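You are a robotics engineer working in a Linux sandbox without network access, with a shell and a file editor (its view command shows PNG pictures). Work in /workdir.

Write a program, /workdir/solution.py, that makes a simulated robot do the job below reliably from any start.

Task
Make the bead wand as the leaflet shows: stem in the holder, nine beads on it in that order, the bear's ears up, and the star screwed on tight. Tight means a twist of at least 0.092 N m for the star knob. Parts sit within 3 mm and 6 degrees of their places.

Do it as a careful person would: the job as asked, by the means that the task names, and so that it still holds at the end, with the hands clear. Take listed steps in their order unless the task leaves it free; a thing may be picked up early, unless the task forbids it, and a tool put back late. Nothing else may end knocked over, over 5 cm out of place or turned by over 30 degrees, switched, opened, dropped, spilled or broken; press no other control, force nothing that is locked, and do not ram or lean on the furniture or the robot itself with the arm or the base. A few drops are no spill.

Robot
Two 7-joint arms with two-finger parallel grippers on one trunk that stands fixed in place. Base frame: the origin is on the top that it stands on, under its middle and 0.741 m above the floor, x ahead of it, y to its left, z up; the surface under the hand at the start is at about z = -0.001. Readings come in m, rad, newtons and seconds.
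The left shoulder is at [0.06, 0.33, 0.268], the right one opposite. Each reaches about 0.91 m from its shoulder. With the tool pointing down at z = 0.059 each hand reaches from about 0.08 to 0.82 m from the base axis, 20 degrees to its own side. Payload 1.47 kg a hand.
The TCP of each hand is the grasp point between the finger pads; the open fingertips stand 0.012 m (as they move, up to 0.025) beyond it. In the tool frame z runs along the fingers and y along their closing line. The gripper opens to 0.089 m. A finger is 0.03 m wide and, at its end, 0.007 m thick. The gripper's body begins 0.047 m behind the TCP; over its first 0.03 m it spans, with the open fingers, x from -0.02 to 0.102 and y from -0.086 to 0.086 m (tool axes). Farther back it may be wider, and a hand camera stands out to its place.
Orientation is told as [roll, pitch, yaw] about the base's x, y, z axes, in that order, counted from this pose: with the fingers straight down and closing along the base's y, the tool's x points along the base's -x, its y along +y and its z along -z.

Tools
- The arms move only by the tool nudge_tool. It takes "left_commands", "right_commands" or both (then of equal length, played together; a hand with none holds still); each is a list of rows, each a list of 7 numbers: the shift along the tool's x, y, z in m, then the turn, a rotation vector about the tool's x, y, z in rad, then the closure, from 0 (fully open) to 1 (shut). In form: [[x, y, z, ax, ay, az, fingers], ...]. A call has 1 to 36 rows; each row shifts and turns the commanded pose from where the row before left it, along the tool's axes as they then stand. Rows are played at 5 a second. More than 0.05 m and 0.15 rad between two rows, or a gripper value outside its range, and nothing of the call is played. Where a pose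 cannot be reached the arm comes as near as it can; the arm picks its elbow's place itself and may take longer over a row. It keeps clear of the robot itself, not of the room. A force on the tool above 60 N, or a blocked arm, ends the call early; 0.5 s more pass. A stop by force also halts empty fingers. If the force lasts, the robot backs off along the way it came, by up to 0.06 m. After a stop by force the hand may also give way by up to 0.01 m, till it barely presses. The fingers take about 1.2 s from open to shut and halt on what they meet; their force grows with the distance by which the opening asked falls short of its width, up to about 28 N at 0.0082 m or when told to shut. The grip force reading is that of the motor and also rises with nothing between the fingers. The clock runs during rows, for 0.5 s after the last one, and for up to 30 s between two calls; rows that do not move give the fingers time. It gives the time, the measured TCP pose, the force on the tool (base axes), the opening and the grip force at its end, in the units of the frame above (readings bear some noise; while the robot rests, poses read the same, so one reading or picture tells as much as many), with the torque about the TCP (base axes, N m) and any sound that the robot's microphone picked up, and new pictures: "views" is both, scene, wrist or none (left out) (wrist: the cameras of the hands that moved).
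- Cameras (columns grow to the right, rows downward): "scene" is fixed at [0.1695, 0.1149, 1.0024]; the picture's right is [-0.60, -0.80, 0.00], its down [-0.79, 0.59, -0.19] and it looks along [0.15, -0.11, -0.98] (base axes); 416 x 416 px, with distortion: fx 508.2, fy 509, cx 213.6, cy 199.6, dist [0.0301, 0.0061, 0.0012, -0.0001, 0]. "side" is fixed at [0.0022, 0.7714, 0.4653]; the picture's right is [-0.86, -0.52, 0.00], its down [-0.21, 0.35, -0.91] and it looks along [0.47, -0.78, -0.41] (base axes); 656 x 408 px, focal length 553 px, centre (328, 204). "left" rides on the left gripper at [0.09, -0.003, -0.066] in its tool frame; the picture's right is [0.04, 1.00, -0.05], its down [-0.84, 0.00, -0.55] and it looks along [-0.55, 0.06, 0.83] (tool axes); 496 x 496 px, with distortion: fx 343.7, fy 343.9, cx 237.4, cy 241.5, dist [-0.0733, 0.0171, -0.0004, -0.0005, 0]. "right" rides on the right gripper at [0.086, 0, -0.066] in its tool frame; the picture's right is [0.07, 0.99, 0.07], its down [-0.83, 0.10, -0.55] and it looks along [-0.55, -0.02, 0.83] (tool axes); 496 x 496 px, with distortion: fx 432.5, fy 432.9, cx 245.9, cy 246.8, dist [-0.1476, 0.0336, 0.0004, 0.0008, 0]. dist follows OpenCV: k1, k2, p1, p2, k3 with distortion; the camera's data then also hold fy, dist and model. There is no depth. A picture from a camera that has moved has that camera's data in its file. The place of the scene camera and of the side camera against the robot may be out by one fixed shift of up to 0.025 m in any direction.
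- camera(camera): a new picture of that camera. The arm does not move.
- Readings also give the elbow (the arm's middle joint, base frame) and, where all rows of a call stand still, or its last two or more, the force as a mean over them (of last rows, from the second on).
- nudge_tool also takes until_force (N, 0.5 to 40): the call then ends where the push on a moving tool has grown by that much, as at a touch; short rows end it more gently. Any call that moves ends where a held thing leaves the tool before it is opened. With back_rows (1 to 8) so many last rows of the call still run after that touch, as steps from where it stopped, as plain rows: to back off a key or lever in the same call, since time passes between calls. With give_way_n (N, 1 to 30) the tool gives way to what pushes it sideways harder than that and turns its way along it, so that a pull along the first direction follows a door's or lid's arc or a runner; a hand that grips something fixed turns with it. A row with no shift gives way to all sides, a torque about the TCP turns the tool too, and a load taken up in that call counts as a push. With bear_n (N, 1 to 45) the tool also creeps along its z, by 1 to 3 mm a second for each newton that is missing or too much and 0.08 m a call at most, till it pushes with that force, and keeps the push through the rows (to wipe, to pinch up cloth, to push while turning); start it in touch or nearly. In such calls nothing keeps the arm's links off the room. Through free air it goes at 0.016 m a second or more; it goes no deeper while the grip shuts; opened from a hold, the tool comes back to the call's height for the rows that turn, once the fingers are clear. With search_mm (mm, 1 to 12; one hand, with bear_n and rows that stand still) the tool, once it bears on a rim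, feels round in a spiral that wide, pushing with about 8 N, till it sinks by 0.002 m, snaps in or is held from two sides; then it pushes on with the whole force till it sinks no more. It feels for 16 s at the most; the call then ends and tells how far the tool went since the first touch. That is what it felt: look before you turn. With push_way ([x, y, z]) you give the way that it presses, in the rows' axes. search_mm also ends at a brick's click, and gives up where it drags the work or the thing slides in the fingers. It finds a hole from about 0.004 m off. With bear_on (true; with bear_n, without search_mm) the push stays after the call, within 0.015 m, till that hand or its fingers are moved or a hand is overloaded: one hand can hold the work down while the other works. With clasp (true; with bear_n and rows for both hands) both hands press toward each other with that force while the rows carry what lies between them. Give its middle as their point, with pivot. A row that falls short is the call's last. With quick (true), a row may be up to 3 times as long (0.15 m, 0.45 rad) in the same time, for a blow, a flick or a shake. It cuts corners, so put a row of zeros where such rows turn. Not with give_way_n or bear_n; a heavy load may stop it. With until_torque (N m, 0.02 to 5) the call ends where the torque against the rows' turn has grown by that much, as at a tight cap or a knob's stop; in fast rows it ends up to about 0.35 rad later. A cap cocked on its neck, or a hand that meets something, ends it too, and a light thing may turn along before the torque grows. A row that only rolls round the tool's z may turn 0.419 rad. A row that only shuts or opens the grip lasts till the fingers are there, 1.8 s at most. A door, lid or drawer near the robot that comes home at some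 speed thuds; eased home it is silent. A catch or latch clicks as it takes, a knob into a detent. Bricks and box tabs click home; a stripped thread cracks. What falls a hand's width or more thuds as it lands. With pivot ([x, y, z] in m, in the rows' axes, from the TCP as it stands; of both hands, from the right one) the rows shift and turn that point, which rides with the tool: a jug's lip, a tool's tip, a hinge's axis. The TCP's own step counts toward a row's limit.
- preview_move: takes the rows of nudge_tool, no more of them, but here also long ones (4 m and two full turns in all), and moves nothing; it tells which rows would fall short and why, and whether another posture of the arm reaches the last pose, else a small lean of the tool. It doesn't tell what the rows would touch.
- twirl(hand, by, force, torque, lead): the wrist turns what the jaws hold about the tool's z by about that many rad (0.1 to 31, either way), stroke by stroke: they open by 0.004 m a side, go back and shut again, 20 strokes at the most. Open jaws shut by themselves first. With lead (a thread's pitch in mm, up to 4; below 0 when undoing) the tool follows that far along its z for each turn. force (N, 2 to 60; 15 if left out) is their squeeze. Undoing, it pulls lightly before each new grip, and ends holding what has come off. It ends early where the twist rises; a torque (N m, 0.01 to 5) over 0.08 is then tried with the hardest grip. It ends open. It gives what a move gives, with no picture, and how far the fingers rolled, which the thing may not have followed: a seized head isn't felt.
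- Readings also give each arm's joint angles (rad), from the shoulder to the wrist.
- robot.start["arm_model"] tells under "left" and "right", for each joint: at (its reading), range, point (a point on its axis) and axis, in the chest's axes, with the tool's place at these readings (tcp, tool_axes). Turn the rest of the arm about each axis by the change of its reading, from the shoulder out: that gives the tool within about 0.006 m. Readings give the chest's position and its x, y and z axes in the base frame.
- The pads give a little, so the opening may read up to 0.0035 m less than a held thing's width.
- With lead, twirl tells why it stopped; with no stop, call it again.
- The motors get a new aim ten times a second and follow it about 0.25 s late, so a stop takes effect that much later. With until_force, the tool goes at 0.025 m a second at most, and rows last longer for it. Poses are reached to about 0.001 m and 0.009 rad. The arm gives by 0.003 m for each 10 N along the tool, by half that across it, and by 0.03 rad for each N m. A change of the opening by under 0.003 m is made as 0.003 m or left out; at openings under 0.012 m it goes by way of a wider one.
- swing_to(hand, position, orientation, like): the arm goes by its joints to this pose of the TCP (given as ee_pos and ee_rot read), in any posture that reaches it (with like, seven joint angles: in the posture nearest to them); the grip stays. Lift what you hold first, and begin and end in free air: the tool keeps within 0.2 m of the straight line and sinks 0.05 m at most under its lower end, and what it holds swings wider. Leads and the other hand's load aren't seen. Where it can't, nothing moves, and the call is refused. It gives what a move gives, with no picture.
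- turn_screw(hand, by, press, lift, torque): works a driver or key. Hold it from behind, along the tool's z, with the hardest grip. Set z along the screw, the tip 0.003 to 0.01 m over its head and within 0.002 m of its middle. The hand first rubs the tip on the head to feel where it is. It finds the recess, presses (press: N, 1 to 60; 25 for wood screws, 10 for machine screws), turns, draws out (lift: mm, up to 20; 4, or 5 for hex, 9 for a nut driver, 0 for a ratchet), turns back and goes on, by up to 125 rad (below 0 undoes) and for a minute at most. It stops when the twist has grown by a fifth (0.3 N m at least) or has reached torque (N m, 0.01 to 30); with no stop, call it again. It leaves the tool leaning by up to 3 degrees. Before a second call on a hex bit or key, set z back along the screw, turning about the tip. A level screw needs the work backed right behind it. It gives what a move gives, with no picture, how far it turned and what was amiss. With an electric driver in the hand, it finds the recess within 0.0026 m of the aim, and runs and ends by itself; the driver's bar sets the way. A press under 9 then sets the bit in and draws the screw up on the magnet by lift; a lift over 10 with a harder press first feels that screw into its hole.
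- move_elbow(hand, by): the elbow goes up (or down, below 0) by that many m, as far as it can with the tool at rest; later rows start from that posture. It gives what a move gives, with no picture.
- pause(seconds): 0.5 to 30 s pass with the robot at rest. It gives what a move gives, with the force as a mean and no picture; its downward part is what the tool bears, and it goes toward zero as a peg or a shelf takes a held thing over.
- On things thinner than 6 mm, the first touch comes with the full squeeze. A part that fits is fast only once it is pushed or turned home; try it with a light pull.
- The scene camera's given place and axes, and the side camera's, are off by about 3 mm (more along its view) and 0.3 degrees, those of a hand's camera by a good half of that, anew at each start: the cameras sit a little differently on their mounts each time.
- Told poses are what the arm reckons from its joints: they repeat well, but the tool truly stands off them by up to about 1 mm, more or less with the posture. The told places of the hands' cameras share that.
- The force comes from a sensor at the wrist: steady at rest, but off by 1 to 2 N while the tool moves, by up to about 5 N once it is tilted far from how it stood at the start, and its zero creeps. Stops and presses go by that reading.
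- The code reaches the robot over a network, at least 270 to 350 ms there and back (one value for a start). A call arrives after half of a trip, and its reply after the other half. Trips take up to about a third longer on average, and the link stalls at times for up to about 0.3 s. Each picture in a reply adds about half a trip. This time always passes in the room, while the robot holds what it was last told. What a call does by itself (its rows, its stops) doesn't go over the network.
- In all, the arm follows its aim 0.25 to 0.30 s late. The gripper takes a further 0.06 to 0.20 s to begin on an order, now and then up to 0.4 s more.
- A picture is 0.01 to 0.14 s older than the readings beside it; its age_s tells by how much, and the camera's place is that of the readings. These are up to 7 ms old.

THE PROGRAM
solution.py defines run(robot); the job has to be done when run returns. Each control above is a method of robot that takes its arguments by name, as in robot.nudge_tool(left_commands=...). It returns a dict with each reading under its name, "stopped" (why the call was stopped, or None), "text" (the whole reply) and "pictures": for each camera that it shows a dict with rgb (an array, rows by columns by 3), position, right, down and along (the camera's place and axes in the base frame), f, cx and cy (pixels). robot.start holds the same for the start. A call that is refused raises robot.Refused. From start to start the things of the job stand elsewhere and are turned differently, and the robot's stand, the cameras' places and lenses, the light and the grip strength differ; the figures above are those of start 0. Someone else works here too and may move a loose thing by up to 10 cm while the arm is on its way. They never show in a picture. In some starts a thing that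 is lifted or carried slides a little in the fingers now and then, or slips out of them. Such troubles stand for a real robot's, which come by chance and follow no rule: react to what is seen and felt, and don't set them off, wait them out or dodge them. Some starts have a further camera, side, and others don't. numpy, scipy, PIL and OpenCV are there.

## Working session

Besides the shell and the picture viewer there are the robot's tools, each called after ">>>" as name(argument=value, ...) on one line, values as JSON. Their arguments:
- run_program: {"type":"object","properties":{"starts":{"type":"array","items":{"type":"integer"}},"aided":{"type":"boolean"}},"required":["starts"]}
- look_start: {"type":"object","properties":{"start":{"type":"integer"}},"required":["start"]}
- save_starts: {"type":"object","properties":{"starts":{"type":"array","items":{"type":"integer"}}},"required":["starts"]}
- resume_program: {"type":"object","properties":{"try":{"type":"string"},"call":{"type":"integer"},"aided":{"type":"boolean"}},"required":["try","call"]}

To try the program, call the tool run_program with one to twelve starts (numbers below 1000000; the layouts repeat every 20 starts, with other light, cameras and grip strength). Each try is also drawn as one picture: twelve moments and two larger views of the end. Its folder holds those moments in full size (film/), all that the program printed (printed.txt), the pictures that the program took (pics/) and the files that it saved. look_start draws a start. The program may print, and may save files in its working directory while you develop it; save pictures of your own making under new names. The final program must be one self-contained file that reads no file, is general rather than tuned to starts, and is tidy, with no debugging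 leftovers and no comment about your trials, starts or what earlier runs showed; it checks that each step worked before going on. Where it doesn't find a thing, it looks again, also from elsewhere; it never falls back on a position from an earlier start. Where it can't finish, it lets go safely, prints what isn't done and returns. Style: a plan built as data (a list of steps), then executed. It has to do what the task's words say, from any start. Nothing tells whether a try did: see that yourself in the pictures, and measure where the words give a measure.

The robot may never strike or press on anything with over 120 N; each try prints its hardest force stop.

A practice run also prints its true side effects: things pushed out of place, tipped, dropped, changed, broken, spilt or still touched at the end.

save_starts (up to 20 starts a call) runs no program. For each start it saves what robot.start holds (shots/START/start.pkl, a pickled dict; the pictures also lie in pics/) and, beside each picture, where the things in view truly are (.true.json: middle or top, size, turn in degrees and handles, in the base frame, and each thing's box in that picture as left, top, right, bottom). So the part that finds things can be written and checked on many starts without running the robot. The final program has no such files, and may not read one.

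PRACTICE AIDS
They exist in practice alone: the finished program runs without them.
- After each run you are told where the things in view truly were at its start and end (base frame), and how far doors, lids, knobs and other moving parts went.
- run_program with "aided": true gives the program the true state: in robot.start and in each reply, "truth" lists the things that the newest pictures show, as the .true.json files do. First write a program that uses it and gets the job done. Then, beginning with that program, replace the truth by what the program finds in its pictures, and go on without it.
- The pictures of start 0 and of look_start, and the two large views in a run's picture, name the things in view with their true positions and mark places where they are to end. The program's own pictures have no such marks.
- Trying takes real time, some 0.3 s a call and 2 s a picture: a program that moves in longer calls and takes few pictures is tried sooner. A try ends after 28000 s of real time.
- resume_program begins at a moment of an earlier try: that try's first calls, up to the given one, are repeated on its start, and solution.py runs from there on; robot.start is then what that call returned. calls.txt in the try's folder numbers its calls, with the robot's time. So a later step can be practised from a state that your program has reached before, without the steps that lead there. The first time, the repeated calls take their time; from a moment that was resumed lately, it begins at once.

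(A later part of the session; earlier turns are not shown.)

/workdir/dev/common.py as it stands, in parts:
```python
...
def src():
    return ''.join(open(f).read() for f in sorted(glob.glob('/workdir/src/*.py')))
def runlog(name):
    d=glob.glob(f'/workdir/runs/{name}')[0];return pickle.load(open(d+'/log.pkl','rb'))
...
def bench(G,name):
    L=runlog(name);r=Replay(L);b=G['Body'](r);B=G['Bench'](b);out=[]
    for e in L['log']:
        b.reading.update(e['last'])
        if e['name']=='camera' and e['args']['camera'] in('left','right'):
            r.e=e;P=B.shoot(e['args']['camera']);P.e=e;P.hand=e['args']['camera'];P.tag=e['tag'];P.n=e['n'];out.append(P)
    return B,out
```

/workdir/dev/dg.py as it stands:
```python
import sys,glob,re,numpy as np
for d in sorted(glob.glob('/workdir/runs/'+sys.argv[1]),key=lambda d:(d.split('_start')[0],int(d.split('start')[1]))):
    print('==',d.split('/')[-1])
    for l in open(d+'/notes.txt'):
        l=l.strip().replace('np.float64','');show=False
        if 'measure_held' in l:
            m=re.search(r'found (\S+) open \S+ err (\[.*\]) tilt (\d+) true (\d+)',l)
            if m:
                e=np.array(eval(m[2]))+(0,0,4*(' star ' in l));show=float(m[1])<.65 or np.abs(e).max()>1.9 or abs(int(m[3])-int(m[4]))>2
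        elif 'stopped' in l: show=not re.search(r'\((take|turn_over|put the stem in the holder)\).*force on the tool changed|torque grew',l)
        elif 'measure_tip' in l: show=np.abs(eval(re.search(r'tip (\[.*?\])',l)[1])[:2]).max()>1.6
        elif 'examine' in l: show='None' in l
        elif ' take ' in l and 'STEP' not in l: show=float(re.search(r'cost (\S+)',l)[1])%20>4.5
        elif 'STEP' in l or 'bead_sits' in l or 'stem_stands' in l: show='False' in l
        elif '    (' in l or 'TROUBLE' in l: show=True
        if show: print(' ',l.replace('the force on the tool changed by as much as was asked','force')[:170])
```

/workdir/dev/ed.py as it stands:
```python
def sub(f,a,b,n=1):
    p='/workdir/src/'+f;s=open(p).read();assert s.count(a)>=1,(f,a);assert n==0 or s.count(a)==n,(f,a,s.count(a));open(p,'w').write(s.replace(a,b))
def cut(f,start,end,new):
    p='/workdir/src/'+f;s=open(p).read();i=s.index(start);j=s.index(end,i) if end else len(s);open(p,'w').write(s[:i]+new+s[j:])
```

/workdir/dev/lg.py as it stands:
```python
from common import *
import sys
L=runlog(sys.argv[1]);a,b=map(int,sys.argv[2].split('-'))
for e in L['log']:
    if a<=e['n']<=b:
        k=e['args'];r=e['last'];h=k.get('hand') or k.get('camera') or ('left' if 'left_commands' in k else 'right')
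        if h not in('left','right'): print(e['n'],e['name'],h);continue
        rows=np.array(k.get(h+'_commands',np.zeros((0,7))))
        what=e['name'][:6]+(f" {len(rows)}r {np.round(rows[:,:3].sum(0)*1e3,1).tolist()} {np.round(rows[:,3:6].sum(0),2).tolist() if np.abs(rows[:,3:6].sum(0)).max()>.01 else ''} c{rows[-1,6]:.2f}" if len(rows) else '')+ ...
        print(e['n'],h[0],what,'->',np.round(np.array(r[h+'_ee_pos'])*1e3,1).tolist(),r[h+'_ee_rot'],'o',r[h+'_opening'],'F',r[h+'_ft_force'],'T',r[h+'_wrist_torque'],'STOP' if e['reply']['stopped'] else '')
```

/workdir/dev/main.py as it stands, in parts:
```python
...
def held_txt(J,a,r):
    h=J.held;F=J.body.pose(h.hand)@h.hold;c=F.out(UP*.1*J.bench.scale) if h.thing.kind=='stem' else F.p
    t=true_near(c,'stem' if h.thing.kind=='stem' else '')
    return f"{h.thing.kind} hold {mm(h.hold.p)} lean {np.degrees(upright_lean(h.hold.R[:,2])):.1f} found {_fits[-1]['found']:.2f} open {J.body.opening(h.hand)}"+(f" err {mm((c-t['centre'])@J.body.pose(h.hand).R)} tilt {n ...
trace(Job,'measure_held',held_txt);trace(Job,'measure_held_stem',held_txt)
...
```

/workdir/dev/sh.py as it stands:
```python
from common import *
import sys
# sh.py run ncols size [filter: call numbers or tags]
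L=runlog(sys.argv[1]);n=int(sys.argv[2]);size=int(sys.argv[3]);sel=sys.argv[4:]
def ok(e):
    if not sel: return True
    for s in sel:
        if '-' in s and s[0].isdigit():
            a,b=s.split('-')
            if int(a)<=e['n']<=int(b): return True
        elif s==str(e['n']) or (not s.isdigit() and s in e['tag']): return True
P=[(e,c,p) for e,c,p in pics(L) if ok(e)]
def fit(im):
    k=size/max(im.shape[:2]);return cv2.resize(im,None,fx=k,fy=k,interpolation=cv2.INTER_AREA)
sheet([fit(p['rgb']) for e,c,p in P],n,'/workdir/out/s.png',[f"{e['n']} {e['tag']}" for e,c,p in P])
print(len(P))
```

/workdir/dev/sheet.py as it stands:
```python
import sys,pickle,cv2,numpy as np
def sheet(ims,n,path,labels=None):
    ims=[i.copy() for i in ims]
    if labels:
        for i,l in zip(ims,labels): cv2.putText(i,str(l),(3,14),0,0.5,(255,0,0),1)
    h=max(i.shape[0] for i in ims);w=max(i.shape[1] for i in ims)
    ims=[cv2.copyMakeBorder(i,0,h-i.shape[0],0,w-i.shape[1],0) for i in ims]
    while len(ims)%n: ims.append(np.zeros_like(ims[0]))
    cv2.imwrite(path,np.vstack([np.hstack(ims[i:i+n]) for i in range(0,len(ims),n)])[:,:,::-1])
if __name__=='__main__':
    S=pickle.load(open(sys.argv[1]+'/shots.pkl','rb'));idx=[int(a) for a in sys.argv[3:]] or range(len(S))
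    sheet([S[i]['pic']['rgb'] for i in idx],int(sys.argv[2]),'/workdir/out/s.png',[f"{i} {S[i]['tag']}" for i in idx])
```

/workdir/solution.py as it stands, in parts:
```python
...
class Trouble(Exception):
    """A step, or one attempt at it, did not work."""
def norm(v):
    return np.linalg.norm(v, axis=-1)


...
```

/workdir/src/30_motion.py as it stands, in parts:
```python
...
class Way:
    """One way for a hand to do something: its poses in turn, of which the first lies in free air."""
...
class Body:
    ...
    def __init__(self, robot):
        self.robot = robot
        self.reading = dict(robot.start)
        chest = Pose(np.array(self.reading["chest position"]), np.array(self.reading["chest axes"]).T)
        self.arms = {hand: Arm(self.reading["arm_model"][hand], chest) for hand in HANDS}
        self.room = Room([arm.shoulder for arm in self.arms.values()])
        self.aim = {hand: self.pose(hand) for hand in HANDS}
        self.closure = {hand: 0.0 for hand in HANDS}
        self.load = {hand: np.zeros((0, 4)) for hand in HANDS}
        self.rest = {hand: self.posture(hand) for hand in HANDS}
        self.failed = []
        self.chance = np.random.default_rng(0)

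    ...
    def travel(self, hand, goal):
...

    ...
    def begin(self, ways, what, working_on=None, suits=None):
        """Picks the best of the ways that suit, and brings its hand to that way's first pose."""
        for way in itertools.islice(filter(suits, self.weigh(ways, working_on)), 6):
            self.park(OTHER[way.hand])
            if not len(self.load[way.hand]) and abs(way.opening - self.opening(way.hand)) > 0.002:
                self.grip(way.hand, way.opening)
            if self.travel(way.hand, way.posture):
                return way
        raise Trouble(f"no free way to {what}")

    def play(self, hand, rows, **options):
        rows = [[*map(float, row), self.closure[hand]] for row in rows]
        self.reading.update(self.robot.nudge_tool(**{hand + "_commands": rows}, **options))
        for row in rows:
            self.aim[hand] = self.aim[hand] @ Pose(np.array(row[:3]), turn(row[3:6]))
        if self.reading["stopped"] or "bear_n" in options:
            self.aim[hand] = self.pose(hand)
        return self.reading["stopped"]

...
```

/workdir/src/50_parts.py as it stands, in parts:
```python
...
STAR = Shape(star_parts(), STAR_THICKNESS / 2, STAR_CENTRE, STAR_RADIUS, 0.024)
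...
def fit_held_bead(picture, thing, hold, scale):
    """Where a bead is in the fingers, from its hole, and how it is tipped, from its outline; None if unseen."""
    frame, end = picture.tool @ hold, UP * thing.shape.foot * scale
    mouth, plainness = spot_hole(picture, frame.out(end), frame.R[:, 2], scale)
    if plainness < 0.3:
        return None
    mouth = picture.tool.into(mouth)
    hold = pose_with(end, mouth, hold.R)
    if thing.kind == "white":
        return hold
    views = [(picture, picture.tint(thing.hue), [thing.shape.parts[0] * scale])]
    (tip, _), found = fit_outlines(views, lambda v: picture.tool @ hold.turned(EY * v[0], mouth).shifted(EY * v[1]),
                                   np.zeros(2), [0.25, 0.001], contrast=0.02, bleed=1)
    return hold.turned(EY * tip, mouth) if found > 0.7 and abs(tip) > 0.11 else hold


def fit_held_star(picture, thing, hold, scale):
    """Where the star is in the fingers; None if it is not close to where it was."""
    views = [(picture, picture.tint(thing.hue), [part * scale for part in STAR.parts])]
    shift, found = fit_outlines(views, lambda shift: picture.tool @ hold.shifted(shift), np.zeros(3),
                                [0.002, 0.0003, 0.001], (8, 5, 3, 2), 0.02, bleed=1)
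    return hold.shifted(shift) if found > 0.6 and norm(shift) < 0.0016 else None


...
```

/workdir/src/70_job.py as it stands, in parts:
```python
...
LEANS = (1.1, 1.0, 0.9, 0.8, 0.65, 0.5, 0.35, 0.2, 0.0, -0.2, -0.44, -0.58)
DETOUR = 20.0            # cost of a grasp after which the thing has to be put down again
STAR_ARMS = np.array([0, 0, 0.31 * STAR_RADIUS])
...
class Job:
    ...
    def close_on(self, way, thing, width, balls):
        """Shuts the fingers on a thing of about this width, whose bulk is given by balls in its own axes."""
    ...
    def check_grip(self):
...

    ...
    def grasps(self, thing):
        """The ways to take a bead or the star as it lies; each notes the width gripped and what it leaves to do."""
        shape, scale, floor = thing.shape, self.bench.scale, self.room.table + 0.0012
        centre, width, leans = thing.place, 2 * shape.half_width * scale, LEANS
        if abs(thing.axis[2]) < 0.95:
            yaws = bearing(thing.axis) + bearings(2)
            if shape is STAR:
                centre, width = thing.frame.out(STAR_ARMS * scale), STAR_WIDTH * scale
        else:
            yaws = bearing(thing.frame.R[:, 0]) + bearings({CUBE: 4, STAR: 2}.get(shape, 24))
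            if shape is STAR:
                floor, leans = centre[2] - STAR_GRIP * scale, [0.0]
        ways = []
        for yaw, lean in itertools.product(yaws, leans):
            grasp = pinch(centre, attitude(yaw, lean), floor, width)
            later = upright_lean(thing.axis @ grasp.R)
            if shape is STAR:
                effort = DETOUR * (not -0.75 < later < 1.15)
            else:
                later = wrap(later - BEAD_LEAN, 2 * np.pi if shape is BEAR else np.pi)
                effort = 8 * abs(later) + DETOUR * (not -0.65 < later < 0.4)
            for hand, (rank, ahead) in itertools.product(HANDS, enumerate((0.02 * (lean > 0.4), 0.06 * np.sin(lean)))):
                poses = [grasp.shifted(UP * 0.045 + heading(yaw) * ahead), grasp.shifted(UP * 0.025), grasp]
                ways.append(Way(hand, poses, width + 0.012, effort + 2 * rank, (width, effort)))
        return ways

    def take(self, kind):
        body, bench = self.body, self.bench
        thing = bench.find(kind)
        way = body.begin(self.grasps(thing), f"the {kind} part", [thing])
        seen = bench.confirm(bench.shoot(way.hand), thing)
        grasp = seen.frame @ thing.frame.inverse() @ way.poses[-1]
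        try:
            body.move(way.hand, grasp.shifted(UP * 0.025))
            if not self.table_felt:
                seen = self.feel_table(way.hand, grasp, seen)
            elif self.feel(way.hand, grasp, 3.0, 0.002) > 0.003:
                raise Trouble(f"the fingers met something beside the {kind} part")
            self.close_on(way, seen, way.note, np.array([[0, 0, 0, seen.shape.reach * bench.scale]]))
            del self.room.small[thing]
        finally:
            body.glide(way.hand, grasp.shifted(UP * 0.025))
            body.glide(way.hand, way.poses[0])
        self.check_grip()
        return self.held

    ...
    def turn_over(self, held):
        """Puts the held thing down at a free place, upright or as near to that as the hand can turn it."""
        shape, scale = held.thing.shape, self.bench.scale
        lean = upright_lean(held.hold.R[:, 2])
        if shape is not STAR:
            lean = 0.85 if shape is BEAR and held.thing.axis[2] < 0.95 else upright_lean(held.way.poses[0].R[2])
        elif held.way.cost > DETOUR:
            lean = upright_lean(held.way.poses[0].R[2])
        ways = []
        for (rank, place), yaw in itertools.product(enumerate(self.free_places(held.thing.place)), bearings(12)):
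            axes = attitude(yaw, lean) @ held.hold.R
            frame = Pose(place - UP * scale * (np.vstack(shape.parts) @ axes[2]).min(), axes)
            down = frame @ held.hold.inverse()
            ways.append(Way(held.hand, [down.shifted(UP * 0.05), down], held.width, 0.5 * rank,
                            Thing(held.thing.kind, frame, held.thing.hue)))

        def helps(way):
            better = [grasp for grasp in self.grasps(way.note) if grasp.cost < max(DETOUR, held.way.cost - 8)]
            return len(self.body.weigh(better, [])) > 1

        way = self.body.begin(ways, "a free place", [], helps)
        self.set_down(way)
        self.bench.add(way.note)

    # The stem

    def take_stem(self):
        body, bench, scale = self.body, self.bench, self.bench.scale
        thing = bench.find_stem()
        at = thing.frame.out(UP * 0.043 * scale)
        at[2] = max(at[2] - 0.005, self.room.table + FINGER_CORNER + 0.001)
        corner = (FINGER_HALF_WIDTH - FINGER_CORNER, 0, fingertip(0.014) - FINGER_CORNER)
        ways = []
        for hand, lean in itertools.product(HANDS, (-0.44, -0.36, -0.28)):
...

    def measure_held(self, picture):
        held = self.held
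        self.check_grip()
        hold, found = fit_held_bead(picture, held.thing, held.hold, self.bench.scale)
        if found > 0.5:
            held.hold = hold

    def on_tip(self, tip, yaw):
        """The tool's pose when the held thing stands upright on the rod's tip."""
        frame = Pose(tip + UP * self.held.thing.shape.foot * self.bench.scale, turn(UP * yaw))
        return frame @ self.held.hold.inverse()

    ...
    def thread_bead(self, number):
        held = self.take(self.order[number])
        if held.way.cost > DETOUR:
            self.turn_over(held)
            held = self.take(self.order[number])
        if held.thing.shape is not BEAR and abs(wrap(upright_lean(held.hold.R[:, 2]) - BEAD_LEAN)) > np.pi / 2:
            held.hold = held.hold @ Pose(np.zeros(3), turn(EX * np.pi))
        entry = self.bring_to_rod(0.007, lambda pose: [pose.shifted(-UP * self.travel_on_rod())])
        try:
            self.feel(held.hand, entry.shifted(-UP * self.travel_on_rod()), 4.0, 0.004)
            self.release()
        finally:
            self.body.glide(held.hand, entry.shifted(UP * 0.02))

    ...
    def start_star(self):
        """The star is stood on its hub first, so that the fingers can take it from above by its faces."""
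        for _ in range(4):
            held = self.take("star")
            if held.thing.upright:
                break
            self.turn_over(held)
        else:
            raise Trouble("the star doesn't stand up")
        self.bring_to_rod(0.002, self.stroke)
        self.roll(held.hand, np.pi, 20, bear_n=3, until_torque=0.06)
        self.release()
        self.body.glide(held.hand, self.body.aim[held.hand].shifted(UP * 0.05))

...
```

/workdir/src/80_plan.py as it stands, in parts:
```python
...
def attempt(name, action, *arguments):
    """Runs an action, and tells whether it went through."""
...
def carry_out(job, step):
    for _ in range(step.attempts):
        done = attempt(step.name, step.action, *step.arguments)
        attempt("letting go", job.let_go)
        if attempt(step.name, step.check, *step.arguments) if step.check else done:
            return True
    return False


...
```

```bash
cd /workdir/dev && python - <<'E'
from ed import *
sub('50_parts.py','abs(tip) > 0.11','abs(tip) > 0.17')
sub('50_parts.py','norm(shift) < 0.0016','norm(shift) < 0.002')
sub('70_job.py','''DETOUR = 20.0 ''','''ELBOW_ROOM = 0.012       # by how much the fingers open wider than what they take
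DETOUR = 20.0 ''')
sub('70_job.py','''"""The ways to take a bead or the star as it lies; each notes the width gripped and what it leaves to do."""''','''"""The ways to take a bead or the star as it lies; each notes the effort that it leaves to be made."""''')
sub('70_job.py','Way(hand, poses, width + 0.012, effort + 2 * rank, (width, effort))','Way(hand, poses, width + ELBOW_ROOM, effort + 2 * rank, effort)')
sub('70_job.py','self.close_on(way, seen, way.note, np','self.close_on(way, seen, way.opening - ELBOW_ROOM, np')
sub('70_job.py','elif held.way.cost > DETOUR:','elif held.way.note >= DETOUR:')
sub('70_job.py','if grasp.cost < max(DETOUR, held.way.cost - 8)]','if grasp.note < max(DETOUR, held.way.note - 6)]')
sub('70_job.py','''        held = self.take(self.order[number])
        if held.way.cost > DETOUR:
            self.turn_over(held)
            held = self.take(self.order[number])
''','''        held = self.take_ready(self.order[number])
''')
sub('70_job.py','''        for _ in range(4):
            held = self.take("star")
            if held.thing.upright:
                break
            self.turn_over(held)
        else:
            raise Trouble("the star doesn't stand up")
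''','''        held = self.take_ready("star")
''')
sub('70_job.py','''    # The stem
''','''    def take_ready(self, kind):
        """Takes a part so that it can go on the rod, putting it down in between where one grasp won't do."""
        for _ in range(4):
            held = self.take(kind)
            if held.thing.upright if kind == "star" else held.way.note < DETOUR:
                return held
            self.turn_over(held)
        raise Trouble(f"the {kind} part can't be turned upright")

    # The stem
''')
cut('70_job.py','    def measure_held(self, picture):','    def on_tip','''    def measure_held(self, picture):
        held = self.held
        self.check_grip()
        fit = fit_held_star if held.thing.shape is STAR else fit_held_bead
        hold = fit(picture, held.thing, held.hold, self.bench.scale)
        if hold is None:
            raise Trouble(f"the {held.thing.kind} part has shifted in the fingers")
        held.hold = hold

''')
sub('30_motion.py','''        self.failed = []
''','''        self.way, self.failed = None, []
''')
sub('30_motion.py','''            if self.travel(way.hand, way.posture):
                return way
''','''            self.way = way
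            if self.travel(way.hand, way.posture):
                return way
''')
sub('30_motion.py','''    def play(self, hand''','''    def shun_way(self):
        """Makes ways like the one last begun a later choice."""
        self.failed += filter(None, [self.way])
        self.way = None

    def play(self, hand''')
sub('80_plan.py','''        attempt("letting go", job.let_go)
''','''        if not done:
            job.body.shun_way()
            attempt("letting go", job.let_go)
''')
E
sed -i "s/found {_fits\[-1\]\['found'\]:.2f} open/found {(_fits[-1]['found'] if h.thing.kind in('stem','star') else 1):.2f} open/" hooks.py
cd /workdir && cat src/*.py dev/hooks.py dev/main.py > solution.py && python -c "import solution"
```

```text
(no output)
```

>>> run_program(starts=[8,11,12,13,14,15,16,17,18,19], aided=true)

```text
start 8: the program ran to its end; ended at 884 s after 441 calls; force stops 1, the hardest at 73 N; side effects: none; picture: runs/017_start8/film.png
truly, at the start (base frame, m): wand stem middle [0.296, 0.195, 0.014], turned 5.0 degrees; white ring bead middle [0.078, -0.096, 0.001], turned 72.0 degrees; purple round bead middle [0.331, -0.239, 0.003], turned 14.0 degrees; yellow cube bead middle [0.213, 0.129, 0.003], turned -112.0 degrees; pink round bead middle [0.101, -0.005, 0.003], turned 120.0 degrees; bear head bead middle [0.355, 0.307, 0.006], turned -60.0 degrees; green round bead middle [0.152, 0.063, 0.003], turned -91.0 degrees; blue cube bead middle [0.219, 0.175, 0.003], turned 85.0 degrees; pink round bead middle [0.048, 0.107, 0.003], turned -56.0 degrees; white ring bead middle [0.313, -0.042, 0.001], turned 0.0 degrees; star knob middle [0.24, -0.055, 0.002], turned 50.0 degrees; wand leaflet middle [0.482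, -0.001, 0.127], turned -84.0 degrees; orange round bead middle [0.174, -0.182, 0.003], turned -55.0 degrees; red cube bead middle [0.194, 0.23, 0.003], turned -71.0 degrees; white lidded tub middle [0.501, 0.452, 0.023], turned -67.0 degrees; yellow lidded tub middle [0.572, -0.402, 0.023], turned -132.0 degrees
truly, at the end (base frame, m): wand stem middle [0.227, 0.02, 0.118], turned 93.0 degrees; white ring bead middle [0.226, 0.02, 0.217], turned 93.0 degrees; purple round bead middle [0.226, 0.02, 0.098], turned 31.0 degrees; yellow cube bead middle [0.226, 0.019, 0.114], turned -103.0 degrees; pink round bead middle [0.226, 0.02, 0.131], turned 113.0 degrees; bear head bead middle [0.226, 0.02, 0.15], turned -143.0 degrees; green round bead middle [0.226, 0.02, 0.17], turned -126.0 degrees; blue cube bead middle [0.226, 0.02, 0.187], turned 84.0 degrees; pink round bead middle [0.226, 0.02, 0.203], turned -83.0 degrees; white ring bead middle [0.227, 0.019, 0.084], turned 14.0 degrees; star knob middle [0.227, 0.02, 0.246], turned -122.0 degrees; orange round bead middle [0.174, -0.182, 0.003], turned -55.0 degrees; red cube bead middle [0.194, 0.23, 0.003], turned -71.0 degrees
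   !! refused swing_to it found no way there; nothing moved
thread bead 4: the fingers didn't close on the pink part
The star is tightened with 0.147 N m.
The bead wand is finished.

start 11: the program ran to its end; ended at 929 s after 500 calls; force stops 0; side effects: none; picture: runs/017_start11/film.png
truly, at the start (base frame, m): wand stem middle [0.409, 0.267, 0.016], turned 4.0 degrees; white ring bead middle [0.114, -0.123, 0.004], turned 57.0 degrees; purple round bead middle [0.276, 0.037, 0.006], turned -105.0 degrees; yellow cube bead middle [0.366, -0.014, 0.006], turned 94.0 degrees; pink round bead middle [0.225, -0.258, 0.006], turned -133.0 degrees; bear head bead middle [0.247, 0.111, 0.009], turned -114.0 degrees; green round bead middle [0.378, 0.059, 0.006], turned 1.0 degrees; blue cube bead middle [0.385, 0.122, 0.006], turned 29.0 degrees; pink round bead middle [0.129, 0.16, 0.006], turned 173.0 degrees; white ring bead middle [0.257, -0.047, 0.004], turned 95.0 degrees; star knob middle [0.423, -0.169, 0.005], turned -53.0 degrees; wand leaflet middle [0.592, 0.133, 0.13], turned -89.0 degrees; orange round bead middle [0.266, -0.101, 0.006], turned -44.0 degrees; red cube bead middle [0.315, 0.305, 0.006], turned -26.0 degrees
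truly, at the end (base frame, m): wand stem middle [0.331, 0.092, 0.113], turned 93.0 degrees; white ring bead middle [0.332, 0.093, 0.205], turned 69.0 degrees; purple round bead middle [0.331, 0.092, 0.094], turned -135.0 degrees; yellow cube bead middle [0.331, 0.093, 0.109], turned 112.0 degrees; pink round bead middle [0.332, 0.093, 0.192], turned -166.0 degrees; bear head bead middle [0.332, 0.093, 0.143], turned -119.0 degrees; green round bead middle [0.332, 0.093, 0.161], turned 19.0 degrees; blue cube bead middle [0.332, 0.093, 0.176], turned 19.0 degrees; pink round bead middle [0.331, 0.092, 0.125], turned 170.0 degrees; white ring bead middle [0.331, 0.092, 0.081], turned 73.0 degrees; star knob middle [0.331, 0.092, 0.232], turned -29.0 degrees; red cube bead middle [0.315, 0.305, 0.006], turned -26.0 degrees
thread bead 3: the fingers didn't close on the yellow part
screw the star tight: the star took a twist of only 0.013 N m
The star is tightened with 0.147 N m.
The bead wand is finished.

start 12: the program ran to its end; ended at 910 s after 452 calls; force stops 0; side effects: none; picture: runs/017_start12/film.png
truly, at the start (base frame, m): wand stem middle [0.367, 0.102, 0.014], turned 17.0 degrees; white ring bead middle [0.399, -0.481, 0.0], turned -127.0 degrees; purple round bead middle [0.198, -0.258, 0.003], turned -167.0 degrees; yellow cube bead middle [0.25, -0.151, 0.003], turned -138.0 degrees; pink round bead middle [0.243, -0.002, 0.003], turned -78.0 degrees; bear head bead middle [0.323, -0.184, 0.006], turned 78.0 degrees; green round bead middle [0.207, -0.14, 0.003], turned -97.0 degrees; blue cube bead middle [0.422, -0.145, 0.003], turned -131.0 degrees; pink round bead middle [0.223, 0.064, 0.003], turned 29.0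 degrees; white ring bead middle [0.372, -0.19, 0.0], turned 64.0 degrees; star knob middle [0.268, 0.26, 0.002], turned -47.0 degrees; wand leaflet middle [0.543, 0.004, 0.132], turned -73.0 degrees; white lidded tub middle [0.536, 0.383, 0.026], turned -74.0 degrees; red cube bead middle [0.261, 0.112, 0.003], turned -14.0 degrees; orange round bead middle [0.306, -0.295, 0.003], turned -36.0 degrees; pink lidded tub middle [0.504, 0.477, 0.026], turned -99.0 degrees
truly, at the end (base frame, m): wand stem middle [0.324, -0.082, 0.116], turned -83.0 degrees; white ring bead middle [0.325, -0.082, 0.214], turned -80.0 degrees; purple round bead middle [0.324, -0.082, 0.096], turned -104.0 degrees; yellow cube bead middle [0.324, -0.081, 0.113], turned -165.0 degrees; pink round bead middle [0.324, -0.082, 0.129], turned -83.0 degrees; bear head bead middle [0.324, -0.081, 0.148], turned 74.0 degrees; green round bead middle [0.325, -0.082, 0.167], turned -113.0 degrees; blue cube bead middle [0.325, -0.081, 0.184], turned -167.0 degrees; pink round bead middle [0.324, -0.081, 0.2], turned 16.0 degrees; white ring bead middle [0.324, -0.081, 0.082], turned 73.0 degrees; star knob middle [0.324, -0.082, 0.243], turned 59.0 degrees; orange round bead middle [0.306, -0.295, 0.003], turned -36.0 degrees
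The star is tightened with 0.129 N m.
The bead wand is finished.

start 13: the program ran to its end; ended at 979 s after 511 calls; force stops 0; side effects: none; picture: runs/017_start13/film.png
truly, at the start (base frame, m): wand stem middle [0.468, 0.169, 0.011], turned -12.0 degrees; white ring bead middle [0.362, -0.016, -0.002], turned 138.0 degrees; purple round bead middle [0.288, -0.012, 0.0], turned 60.0 degrees; yellow cube bead middle [0.299, 0.219, 0.0], turned 31.0 degrees; pink round bead middle [0.586, 0.29, 0.0], turned 99.0 degrees; bear head bead middle [0.149, -0.093, 0.003], turned 48.0 degrees; green round bead middle [0.298, -0.114, 0.0], turned 117.0 degrees; blue cube bead middle [0.208, 0.212, 0.0], turned 51.0 degrees; pink round bead middle [0.037, -0.172, 0.0], turned 53.0 degrees; white ring bead middle [0.491, 0.355, -0.002], turned 68.0 degrees; star knob middle [0.369, -0.287, -0.001], turned 38.0 degrees; wand leaflet middle [0.584, -0.013, 0.125], turned -98.0 degrees; red cube bead middle [0.388, 0.215, 0.0], turned -98.0 degrees; orange round bead middle [0.217, -0.156, 0.0], turned -98.0 degrees; yellow lidded tub middle [0.533, -0.489, 0.022], turned -52.0 degrees
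truly, at the end (base frame, m): wand stem middle [0.344, 0.024, 0.106], turned -103.0 degrees; white ring bead middle [0.343, 0.024, 0.075], turned 139.0 degrees; purple round bead middle [0.344, 0.023, 0.088], turned 81.0 degrees; yellow cube bead middle [0.344, 0.024, 0.103], turned 43.0 degrees; pink round bead middle [0.343, 0.024, 0.118], turned 30.0 degrees; bear head bead middle [0.343, 0.023, 0.137], turned 59.0 degrees; green round bead middle [0.343, 0.024, 0.155], turned 121.0 degrees; blue cube bead middle [0.344, 0.024, 0.17], turned -25.0 degrees; pink round bead middle [0.343, 0.024, 0.185], turned 95.0 degrees; white ring bead middle [0.343, 0.024, 0.198], turned 37.0 degrees; star knob middle [0.344, 0.024, 0.225], turned 35.0 degrees; red cube bead middle [0.388, 0.215, 0.0], turned -98.0 degrees; orange round bead middle [0.217, -0.156, 0.0], turned -98.0 degrees
thread bead 8: the pink part doesn't go on the rod
The star is tightened with 0.153 N m.
The bead wand is finished.

start 14: the program ran to its end; ended at 844 s after 421 calls; force stops 0; side effects: none; picture: runs/017_start14/film.png
truly, at the start (base frame, m): wand stem middle [0.323, 0.266, 0.019], turned 11.0 degrees; white ring bead middle [0.321, 0.065, 0.005], turned -45.0 degrees; purple round bead middle [0.153, 0.113, 0.008], turned -39.0 degrees; yellow cube bead middle [0.164, 0.042, 0.008], turned -91.0 degrees; pink round bead middle [0.363, 0.027, 0.008], turned 144.0 degrees; bear head bead middle [0.181, 0.205, 0.011], turned 37.0 degrees; green round bead middle [0.415, -0.091, 0.008], turned -56.0 degrees; blue cube bead middle [0.288, 0.211, 0.008], turned -163.0 degrees; pink round bead middle [0.201, -0.03, 0.008], turned -56.0 degrees; white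 ring bead middle [0.253, -0.243, 0.005], turned 54.0 degrees; star knob middle [0.325, -0.241, 0.007], turned 37.0 degrees; wand leaflet middle [0.527, 0.13, 0.134], turned -80.0 degrees; orange round bead middle [0.237, -0.124, 0.008], turned -37.0 degrees; red cube bead middle [0.227, 0.292, 0.008], turned -41.0 degrees; white lidded tub middle [0.506, 0.536, 0.031], turned -77.0 degrees
truly, at the end (base frame, m): wand stem middle [0.267, 0.086, 0.123], turned 102.0 degrees; white ring bead middle [0.268, 0.087, 0.088], turned -100.0 degrees; purple round bead middle [0.267, 0.086, 0.102], turned -34.0 degrees; yellow cube bead middle [0.268, 0.086, 0.119], turned -65.0 degrees; pink round bead middle [0.267, 0.086, 0.136], turned 168.0 degrees; bear head bead middle [0.267, 0.086, 0.155], turned 62.0 degrees; green round bead middle [0.267, 0.086, 0.175], turned 11.0 degrees; blue cube bead middle [0.267, 0.086, 0.191], turned 159.0 degrees; pink round bead middle [0.267, 0.086, 0.208], turned -59.0 degrees; white ring bead middle [0.268, 0.086, 0.222], turned -13.0 degrees; star knob middle [0.267, 0.086, 0.251], turned 136.0 degrees; red cube bead middle [0.227, 0.292, 0.008], turned -41.0 degrees
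The star is tightened with 0.142 N m.
The bead wand is finished.

start 15: the program ran to its end; ended at 840 s after 435 calls; force stops 0; side effects: none; picture: runs/017_start15/film.png
truly, at the start (base frame, m): wand stem middle [0.4, 0.153, 0.011], turned 15.0 degrees; white ring bead middle [0.473, -0.033, -0.002], turned -137.0 degrees; purple round bead middle [0.405, -0.129, 0.0], turned -149.0 degrees; yellow cube bead middle [0.517, -0.285, 0.0], turned 160.0 degrees; pink round bead middle [0.195, 0.216, 0.0], turned 68.0 degrees; bear head bead middle [0.14, 0.154, 0.003], turned 104.0 degrees; green round bead middle [0.277, 0.039, 0.0], turned 58.0 degrees; blue cube bead middle [0.325, 0.114, 0.0], turned -58.0 degrees; pink round bead middle [0.319, 0.059, 0.0], turned -2.0 degrees; white ring bead middle [0.403, -0.239, -0.002], turned 51.0 degrees; star knob middle [0.43, -0.296, -0.001], turned 172.0 degrees; orange round bead middle [0.337, -0.25, 0.0], turned -40.0 degrees; wand leaflet middle [0.592, 0.068, 0.122], turned -75.0 degrees; red cube bead middle [0.312, 0.163, 0.0], turned -129.0 degrees; white lidded tub middle [0.569, 0.444, 0.023], turned -79.0 degrees
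truly, at the end (base frame, m): wand stem middle [0.355, -0.031, 0.114], turned -79.0 degrees; white ring bead middle [0.355, -0.03, 0.212], turned -119.0 degrees; purple round bead middle [0.355, -0.031, 0.094], turned -158.0 degrees; yellow cube bead middle [0.355, -0.03, 0.11], turned -161.0 degrees; pink round bead middle [0.355, -0.031, 0.199], turned 60.0 degrees; bear head bead middle [0.355, -0.03, 0.146], turned 75.0 degrees; green round bead middle [0.356, -0.03, 0.166], turned 70.0 degrees; blue cube bead middle [0.356, -0.031, 0.182], turned -96.0 degrees; pink round bead middle [0.356, -0.031, 0.127], turned -56.0 degrees; white ring bead middle [0.355, -0.031, 0.08], turned 27.0 degrees; star knob middle [0.356, -0.031, 0.241], turned 63.0 degrees; orange round bead middle [0.337, -0.25, 0.0], turned -40.0 degrees; red cube bead middle [0.312, 0.163, 0.0], turned -129.0 degrees
   !! refused swing_to it found no way there; nothing moved
The star is tightened with 0.147 N m.
The bead wand is finished.

start 16: the program ran to its end; ended at 874 s after 447 calls; force stops 0; side effects: none; picture: runs/017_start16/film.png
truly, at the start (base frame, m): wand stem middle [0.415, 0.049, 0.016], turned -5.0 degrees; white ring bead middle [0.388, -0.179, 0.004], turned 73.0 degrees; purple round bead middle [0.163, -0.18, 0.006], turned -81.0 degrees; yellow cube bead middle [0.251, 0.247, 0.006], turned -32.0 degrees; pink round bead middle [0.277, 0.191, 0.006], turned 52.0 degrees; bear head bead middle [0.231, -0.185, 0.009], turned -44.0 degrees; green round bead middle [0.186, -0.251, 0.006], turned -34.0 degrees; blue cube bead middle [0.398, 0.204, 0.006], turned 140.0 degrees; pink round bead middle [0.29, -0.197, 0.006], turned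 32.0 degrees; white ring bead middle [0.274, -0.01, 0.004], turned 2.0 degrees; star knob middle [0.36, -0.221, 0.005], turned -170.0 degrees; wand leaflet middle [0.573, -0.113, 0.125], turned -99.0 degrees; orange round bead middle [0.212, -0.313, 0.006], turned -89.0 degrees; red cube bead middle [0.32, 0.101, 0.006], turned -90.0 degrees; white lidded tub middle [0.672, 0.254, 0.029], turned -78.0 degrees; yellow lidded tub middle [0.556, -0.599, 0.029], turned -70.0 degrees
truly, at the end (base frame, m): wand stem middle [0.31, -0.11, 0.113], turned -98.0 degrees; white ring bead middle [0.31, -0.11, 0.081], turned 65.0 degrees; purple round bead middle [0.311, -0.11, 0.094], turned -79.0 degrees; yellow cube bead middle [0.311, -0.111, 0.11], turned -2.0 degrees; pink round bead middle [0.31, -0.111, 0.193], turned 74.0 degrees; bear head bead middle [0.31, -0.11, 0.144], turned 7.0 degrees; green round bead middle [0.311, -0.11, 0.162], turned -18.0 degrees; blue cube bead middle [0.31, -0.111, 0.178], turned 131.0 degrees; pink round bead middle [0.31, -0.11, 0.126], turned 39.0 degrees; white ring bead middle [0.31, -0.111, 0.206], turned -1.0 degrees; star knob middle [0.31, -0.11, 0.233], turned -94.0 degrees; orange round bead middle [0.212, -0.313, 0.006], turned -89.0 degrees
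start the star on its thread: the star part is no longer where it was
start the star on its thread: the star isn't on the rod
The star is tightened with 0.158 N m.
The bead wand is finished.

start 17: the program ran to its end; ended at 771 s after 409 calls; force stops 0; side effects: none; picture: runs/017_start17/film.png
truly, at the start (base frame, m): wand stem middle [0.377, 0.053, 0.014], turned -10.0 degrees; white ring bead middle [0.343, 0.184, 0.0], turned -159.0 degrees; purple round bead middle [0.148, -0.132, 0.003], turned 9.0 degrees; yellow cube bead middle [0.241, 0.04, 0.003], turned 168.0 degrees; pink round bead middle [0.286, 0.225, 0.003], turned -174.0 degrees; bear head bead middle [0.254, -0.006, 0.006], turned 97.0 degrees; green round bead middle [0.268, -0.323, 0.003], turned -175.0 degrees; blue cube bead middle [0.307, 0.016, 0.003], turned -13.0 degrees; pink round bead middle [0.181, -0.079, 0.003], turned -160.0 degrees; white ring bead middle [0.322, -0.207, 0.0], turned 121.0 degrees; star knob middle [0.209, -0.441, 0.001], turned 16.0 degrees; wand leaflet middle [0.525, -0.045, 0.124], turned -102.0 degrees; yellow lidded tub middle [0.451, -0.614, 0.024], turned -112.0 degrees; red cube bead middle [0.288, 0.099, 0.003], turned -117.0 degrees; white lidded tub middle [0.659, 0.23, 0.024], turned -101.0 degrees; pink lidded tub middle [0.669, 0.323, 0.024], turned -96.0 degrees
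truly, at the end (base frame, m): wand stem middle [0.257, -0.093, 0.115], turned -102.0 degrees; white ring bead middle [0.257, -0.092, 0.082], turned 180.0 degrees; purple round bead middle [0.257, -0.092, 0.096], turned 57.0 degrees; yellow cube bead middle [0.257, -0.093, 0.112], turned 158.0 degrees; pink round bead middle [0.257, -0.093, 0.199], turned -75.0 degrees; bear head bead middle [0.257, -0.093, 0.147], turned 91.0 degrees; green round bead middle [0.257, -0.093, 0.167], turned 145.0 degrees; blue cube bead middle [0.258, -0.093, 0.183], turned -68.0 degrees; pink round bead middle [0.258, -0.093, 0.128], turned 173.0 degrees; white ring bead middle [0.257, -0.093, 0.213], turned 100.0 degrees; star knob middle [0.257, -0.093, 0.242], turned 58.0 degrees; orange round bead middle [0.135, -0.284, 0.003], turned -130.0 degrees
   !! refused swing_to it found no way there; nothing moved
   !! refused swing_to it found no way there; nothing moved
   !! refused swing_to it found no way there; nothing moved
The star is tightened with 0.140 N m.
The bead wand is finished.

start 18: the program ran to its end; ended at 687 s after 345 calls; force stops 0; side effects: none; picture: runs/017_start18/film.png
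truly, at the start (base frame, m): wand stem middle [0.371, 0.039, 0.01], turned -9.0 degrees; white ring bead middle [0.28, -0.229, -0.003], turned 161.0 degrees; purple round bead middle [0.146, -0.102, -0.001], turned 75.0 degrees; yellow cube bead middle [0.161, -0.388, -0.001], turned -34.0 degrees; pink round bead middle [0.171, -0.189, -0.001], turned -125.0 degrees; bear head bead middle [0.085, -0.159, 0.002], turned 7.0 degrees; green round bead middle [0.312, 0.03, -0.001], turned 24.0 degrees; blue cube bead middle [0.209, 0.237, -0.001], turned -51.0 degrees; pink round bead middle [0.374, 0.222, -0.001], turned 79.0 degrees; white ring bead middle [0.316, -0.147, -0.003], turned -167.0 degrees; star knob middle [0.315, -0.094, -0.002], turned -152.0 degrees; wand leaflet middle [0.512, -0.096, 0.13], turned -98.0 degrees; red cube bead middle [0.287, 0.077, -0.001], turned -75.0 degrees; yellow lidded tub middle [0.483, -0.611, 0.022], turned -75.0 degrees; white lidded tub middle [0.639, 0.233, 0.022], turned -100.0 degrees; orange round bead middle [0.142, -0.307, -0.001], turned -149.0 degrees
truly, at the end (base frame, m): wand stem middle [0.258, -0.111, 0.115], turned -100.0 degrees; white ring bead middle [0.257, -0.111, 0.215], turned -179.0 degrees; purple round bead middle [0.257, -0.111, 0.094], turned 105.0 degrees; yellow cube bead middle [0.258, -0.111, 0.111], turned -45.0 degrees; pink round bead middle [0.258, -0.111, 0.128], turned -85.0 degrees; bear head bead middle [0.257, -0.111, 0.147], turned 6.0 degrees; green round bead middle [0.257, -0.111, 0.167], turned -40.0 degrees; blue cube bead middle [0.257, -0.111, 0.184], turned -158.0 degrees; pink round bead middle [0.257, -0.111, 0.201], turned 60.0 degrees; white ring bead middle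 [0.257, -0.111, 0.08], turned -114.0 degrees; star knob middle [0.315, -0.094, -0.002], turned -152.0 degrees; orange round bead middle [0.142, -0.307, -0.001], turned -149.0 degrees
thread bead 1: the fingers didn't close on the white part
thread bead 3: the arm fell short of its aim
start the star on its thread: no free way to the star part
start the star on its thread: the star isn't on the rod
start the star on its thread: no free way to the star part
start the star on its thread: the star isn't on the rod
start the star on its thread: no free way to the star part
start the star on its thread: the star isn't on the rod
start the star on its thread: no free way to the star part
start the star on its thread: the star isn't on the rod
start the star on its thread: no free way to the star part
start the star on its thread: the star isn't on the rod
start the star on its thread: no free way to the star part
start the star on its thread: the star isn't on the rod
Not done: start the star on its thread; screw the star tight; take the hands away

start 19: the program ran to its end; ended at 906 s after 466 calls; force stops 0; side effects: none; picture: runs/017_start19/film.png
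truly, at the start (base frame, m): wand stem middle [0.443, 0.199, 0.018], turned -1.0 degrees; white ring bead middle [0.219, -0.175, 0.005], turned -118.0 degrees; purple round bead middle [0.386, 0.0, 0.007], turned 169.0 degrees; yellow cube bead middle [0.346, -0.201, 0.007], turned 158.0 degrees; pink round bead middle [0.429, -0.129, 0.007], turned -39.0 degrees; bear head bead middle [0.228, 0.087, 0.01], turned 82.0 degrees; green round bead middle [0.302, 0.304, 0.007], turned -163.0 degrees; blue cube bead middle [0.363, 0.068, 0.007], turned 157.0 degrees; pink round bead middle [0.274, -0.084, 0.007], turned -172.0 degrees; white ring bead middle [0.307, 0.028, 0.005], turned 111.0 degrees; star knob middle [0.363, -0.072, 0.006], turned 59.0 degrees; red cube bead middle [0.342, 0.23, 0.007], turned -52.0 degrees; orange round bead middle [0.283, -0.159, 0.007], turned -53.0 degrees; wand leaflet middle [0.619, 0.026, 0.123], turned -91.0 degrees
truly, at the end (base frame, m): wand stem middle [0.355, 0.03, 0.116], turned 90.0 degrees; white ring bead middle [0.354, 0.03, 0.21], turned -153.0 degrees; purple round bead middle [0.355, 0.03, 0.097], turned 174.0 degrees; yellow cube bead middle [0.355, 0.03, 0.112], turned 133.0 degrees; pink round bead middle [0.355, 0.03, 0.196], turned 4.0 degrees; bear head bead middle [0.355, 0.03, 0.147], turned 74.0 degrees; green round bead middle [0.355, 0.031, 0.165], turned 102.0 degrees; blue cube bead middle [0.355, 0.031, 0.181], turned 153.0 degrees; pink round bead middle [0.355, 0.03, 0.128], turned 162.0 degrees; white ring bead middle [0.355, 0.03, 0.084], turned 106.0 degrees; star knob middle [0.355, 0.03, 0.237], turned 143.0 degrees; red cube bead middle [0.342, 0.23, 0.007], turned -52.0 degrees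; orange round bead middle [0.283, -0.159, 0.007], turned -53.0 degrees
start the star on its thread: the star part has shifted in the fingers
start the star on its thread: the star isn't on the rod
start the star on its thread: the star part has shifted in the fingers
start the star on its thread: the star isn't on the rod
The star is tightened with 0.146 N m.
The bead wand is finished.
```

```bash
cd /workdir/dev && python dg.py '017*' | cut -c1-150
```

```text
== 017_start8
  [40] measure_held_stem stem hold [-34.1, -0.1, 40.6] lean 65.4 found 0.83 open 0.0156 err [-0.1, -0.2, 3.4] tilt 91 true 90
  [44] measure_held_stem stem hold [-33.8, -0.2, 41.6] lean 64.7 found 0.92 open 0.0156 err [-2.5, -1.2, 1.1] tilt 1 true 1
  [46]    (insert_stem) nudge_tool stopped in row 12 (right hand): force
  [47]    (insert_stem) nudge_tool stopped in row 4 (right hand): force
  [48]    (insert_stem) nudge_tool the right tool went since the first touch: [-0.002, 0.0001, 0.0001]
  [149] bead_sits False
  [152] examine ('pink', None)
  [259]    (examine) swing_to stopped (right hand): the force on the tool passed its limit at 73 N (the readings are from after the stop); the command
  [347]    (bring_to_rod) nudge_tool stopped in row 13 (right hand): force
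== 017_start11
  [117] bead_sits False
  [120] examine ('yellow', None)
  [332]    (bring_to_rod) nudge_tool stopped in row 12 (left hand): force
== 017_start12
  [39] measure_held_stem stem hold [-33.5, 0.1, 39.4] lean 66.4 found 0.84 open 0.0152 err [-1.3, 0.5, 2.2] tilt 92 true 91
  [41] measure_held_stem stem hold [-33.4, 0.1, 40.3] lean 65.9 found 0.84 open 0.0152 err [-2.0, 1.3, 1.8] tilt 0 true 1
  [43]    (insert_stem) nudge_tool stopped in row 12 (left hand): force
  [44]    (insert_stem) nudge_tool stopped in row 4 (left hand): force
  [45]    (insert_stem) nudge_tool the left tool went since the first touch: [-0.0009, -0.0003, -0.0074] | stopped in row 2 (left hand): it sank and b
  [126] measure_held yellow hold [-9.5, 0.1, 19.8] lean 46.0 found 1.00 open 0.0164 err [2.2, -0.6, 0.6] tilt 0 true 0
  [332]    (bring_to_rod) nudge_tool stopped in row 13 (left hand): force
== 017_start13
  [250] measure_held pink hold [-11.8, -1.6, 18.1] lean 45.9 found 0.98 open 0.0176 err [-1.2, -2.1, 0.3] tilt 0 true 18
  [252]    (bring_to_rod) nudge_tool stopped in row 9 (left hand): force
  [257] measure_held pink hold [-11.7, -1.7, 18.3] lean 45.9 found 0.95 open 0.0176 err [-1.0, -1.9, 0.2] tilt 0 true 18
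  [259]    (bring_to_rod) nudge_tool stopped in row 9 (left hand): force
  [264] measure_held pink hold [-11.4, -1.8, 18.6] lean 45.9 found 0.95 open 0.0176 err [-0.5, -1.7, 1.0] tilt 0 true 18
  [266]    (bring_to_rod) nudge_tool stopped in row 10 (left hand): force
  [271] measure_held pink hold [-12.4, -1.4, 17.6] lean 45.9 found 0.98 open 0.0172 err [-1.5, -2.3, 0.6] tilt 0 true 16
  [273]    (bring_to_rod) nudge_tool stopped in row 9 (left hand): force
  [278] measure_held pink hold [-12.0, -1.7, 18.0] lean 45.9 found 0.98 open 0.0172 err [-1.2, -1.5, 0.7] tilt 0 true 16
  [280]    (bring_to_rod) nudge_tool stopped in row 10 (left hand): force
  [285] measure_held pink hold [-12.7, -1.4, 17.3] lean 45.9 found 0.96 open 0.0172 err [-1.7, -0.8, 0.2] tilt 0 true 16
  [287]    (bring_to_rod) nudge_tool stopped in row 11 (left hand): force
  [291]    (let_go) nudge_tool stopped in row 24 (left hand): force
  [297] bead_sits False
  [405]    (bring_to_rod) nudge_tool stopped in row 12 (right hand): force
== 017_start14
  [43]    (insert_stem) nudge_tool stopped in row 16 (left hand): force
== 017_start15
  [43]    (insert_stem) nudge_tool stopped in row 10 (left hand): force
  [322]    (bring_to_rod) nudge_tool stopped in row 13 (right hand): force
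== 017_start16
  [301] examine ('star', None)
  [354]    (bring_to_rod) nudge_tool stopped in row 12 (right hand): force
== 017_start17
  [40]    (insert_stem) nudge_tool stopped in row 16 (left hand): force
  [319]    (bring_to_rod) nudge_tool stopped in row 13 (right hand): force
== 017_start18
  [66] bead_sits False
  [68] examine ('white', None)
  [128]    (take) nudge_tool right hand out of reach, approached as far as the arm can: row 1 (row 1: the arm would meet the robot's body; short by 0.
  [129]    (take) nudge_tool right hand out of reach, approached as far as the arm can: row 1 (row 1: the arm would meet the robot's body; short by 0.
  [130]    (take) nudge_tool right hand out of reach, approached as far as the arm can: row 1 (row 1: the arm would meet the robot's body; short by 0.
  [135] bead_sits False
  [145] take yellow right cost 4.8 at [160.4, -387.7, -0.4] axis [0. 0. 1.] hold [-10.0, 0.0, 19.4] w 0.0167 table -0.0088
  [344] STEP start the star on its thread False 683.4
== 017_start19
  [217] take blue left cost 4.8 at [361.9, 66.5, 8.1] axis [0. 0. 1.] hold [-10.4, 0.0, 20.4] w 0.0155 table 0.0002
  [311]    (let_go) nudge_tool stopped in row 21 (left hand): force
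  [341]    (let_go) nudge_tool stopped in row 20 (left hand): force
  [369]    (bring_to_rod) nudge_tool stopped in row 13 (left hand): force
```

```bash
cd /workdir/dev && python lg.py 017_start8 255-262 | cut -c1-220; grep -n "\[259\]" ../runs/017_start8/notes.txt | cut -c1-400; python - <<'E'
from common import *
exec(src())
L=runlog('017_start8')
for e in L['log'][255:262]:
    print(e['n'],e['name'],np.round(e['args'].get('like',[]),2),e['last']['right_joint angles'],e['last']['left_joint angles'],np.round(e['args'].get('position',[]),3))
print(L['log'][258]['reply']['text'][-700:])
E
ls ../runs/017_start8/film; python sh.py 017_start8 4 380 250-266
```

```text
255 l swing_  -> [213.7, 8.2, 262.7] [0.017, 0.319, 0.005] o 0.0887 F [-0.2, -0.1, 0.9] T [0.02, -0.09, -0.02] 
256 l camera  -> [213.7, 8.2, 262.7] [0.017, 0.319, 0.005] o 0.0887 F [-0.2, -0.1, 0.9] T [0.02, -0.09, -0.02] 
257 l swing_  -> [260.4, 328.9, 408.1] [0.003, -0.002, -0.002] o 0.0887 F [0.0, -0.2, 0.7] T [0.03, -0.02, 0.0] 
258 r nudge_ 1r [0.0, 0.0, 0.0]  c0.00  -> [259.7, -330.2, 347.9] [0.004, -0.002, 0.003] o 0.0887 F [-0.1, -0.3, 0.4] T [0.07, -0.01, -0.01] 
259 r swing_  -> [204.5, 70.0, 200.3] [-0.145, 0.227, 0.422] o 0.0892 F [4.7, -8.6, 8.1] T [0.08, -0.18, 0.07] STOP
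260 r swing_  -> [107.6, 98.0, 268.5] [-0.072, 0.354, -0.012] o 0.0887 F [-0.2, -1.5, -0.6] T [0.25, 0.01, -0.08] 
261 r camera  -> [107.6, 98.0, 268.5] [-0.072, 0.354, -0.012] o 0.0887 F [-0.2, -1.5, -0.6] T [0.25, 0.01, -0.08] 
262 r swing_  -> [105.5, 128.2, 118.7] [-0.076, 0.356, 0.504] o 0.0887 F [-0.6, -1.5, 0.2] T [0.26, -0.09, -0.05] 
74:[259]    (examine) swing_to stopped (right hand): the force on the tool passed its limit at 73 N (the readings are from after the stop); the commanded pose is now the measured one
256 camera [] [0.656, -1.044, -0.318, 2.402, -0.276, 1.752, -2.704] [0.937, -0.253, 0.021, 2.194, 0.26, 1.405, -2.25] []
257 swing_to [ 0.8  -0.98 -0.33  2.18 -0.29  1.9  -2.62] [0.656, -1.044, -0.316, 2.402, -0.276, 1.751, -2.704] [0.81, -0.977, -0.33, 2.178, -0.291, 1.902, -2.618] [0.26  0.33  0.408]
258 nudge_tool [] [0.656, -1.044, -0.316, 2.402, -0.276, 1.751, -2.704] [0.81, -0.977, -0.33, 2.178, -0.291, 1.902, -2.618] []
259 swing_to [ 1.17  0.33  0.23  1.94  0.16  1.17 -2.36] [1.049, 0.091, 0.152, 1.983, 0.042, 1.332, -2.395] [0.81, -0.977, -0.33, 2.178, -0.291, 1.902, -2.618] [0.104 0.129 0.119]
260 swing_to [ 1.09 -0.04  0.19  1.97  0.33  1.39 -1.94] [1.079, -0.037, 0.208, 1.969, 0.332, 1.391, -1.948] [0.81, -0.977, -0.33, 2.178, -0.291, 1.902, -2.618] [0.107 0.098 0.269]
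261 camera [] [1.079, -0.037, 0.208, 1.969, 0.332, 1.391, -1.948] [0.81, -0.977, -0.33, 2.178, -0.291, 1.902, -2.618] []
262 swing_to [ 1.15  0.33  0.24  1.94  0.16  1.17 -2.35] [1.11, 0.332, 0.284, 1.941, 0.143, 1.175, -2.342] [0.81, -0.977, -0.33, 2.178, -0.291, 1.902, -2.618] [0.104 0.128 0.119]
: [0.81, -0.977, -0.33, 2.178, -0.291, 1.902, -2.618]
left_elbow: [-0.0758, 0.498, 0.473]
right_ee_pos: [0.2045, 0.07, 0.2003]
right_ee_rot: [-0.145, 0.227, 0.422]
right_ft_force: [4.7, -8.6, 8.1]
right_wrist_torque: [0.08, -0.18, 0.07]
right_opening: 0.0892
right_grasp_force: 0.4
right_joint angles: [1.049, 0.091, 0.152, 1.983, 0.042, 1.332, -2.395]
right_elbow: [0.0919, -0.2579, 0.5551]
chest position: [0.0002, -0.0001, 0.2679]
chest axes: [[1.0, 0.0001, 0.0], [-0.0001, 1.0, 0.0001], [0.0, -0.0001, 1.0]]
stops so far: 1, the hardest at 73 N
stopped (right hand): the force on the tool passed its limit at 73 N (the readings are from after the stop); the commanded pose is now the measured one
00_0s.png
01_42s.png
02_64s.png
03_100s.png
04_164s.png
05_210s.png
06_295s.png
07_370s.png
08_511s.png
09_703s.png
10_783s.png
11_884s.png
5
```

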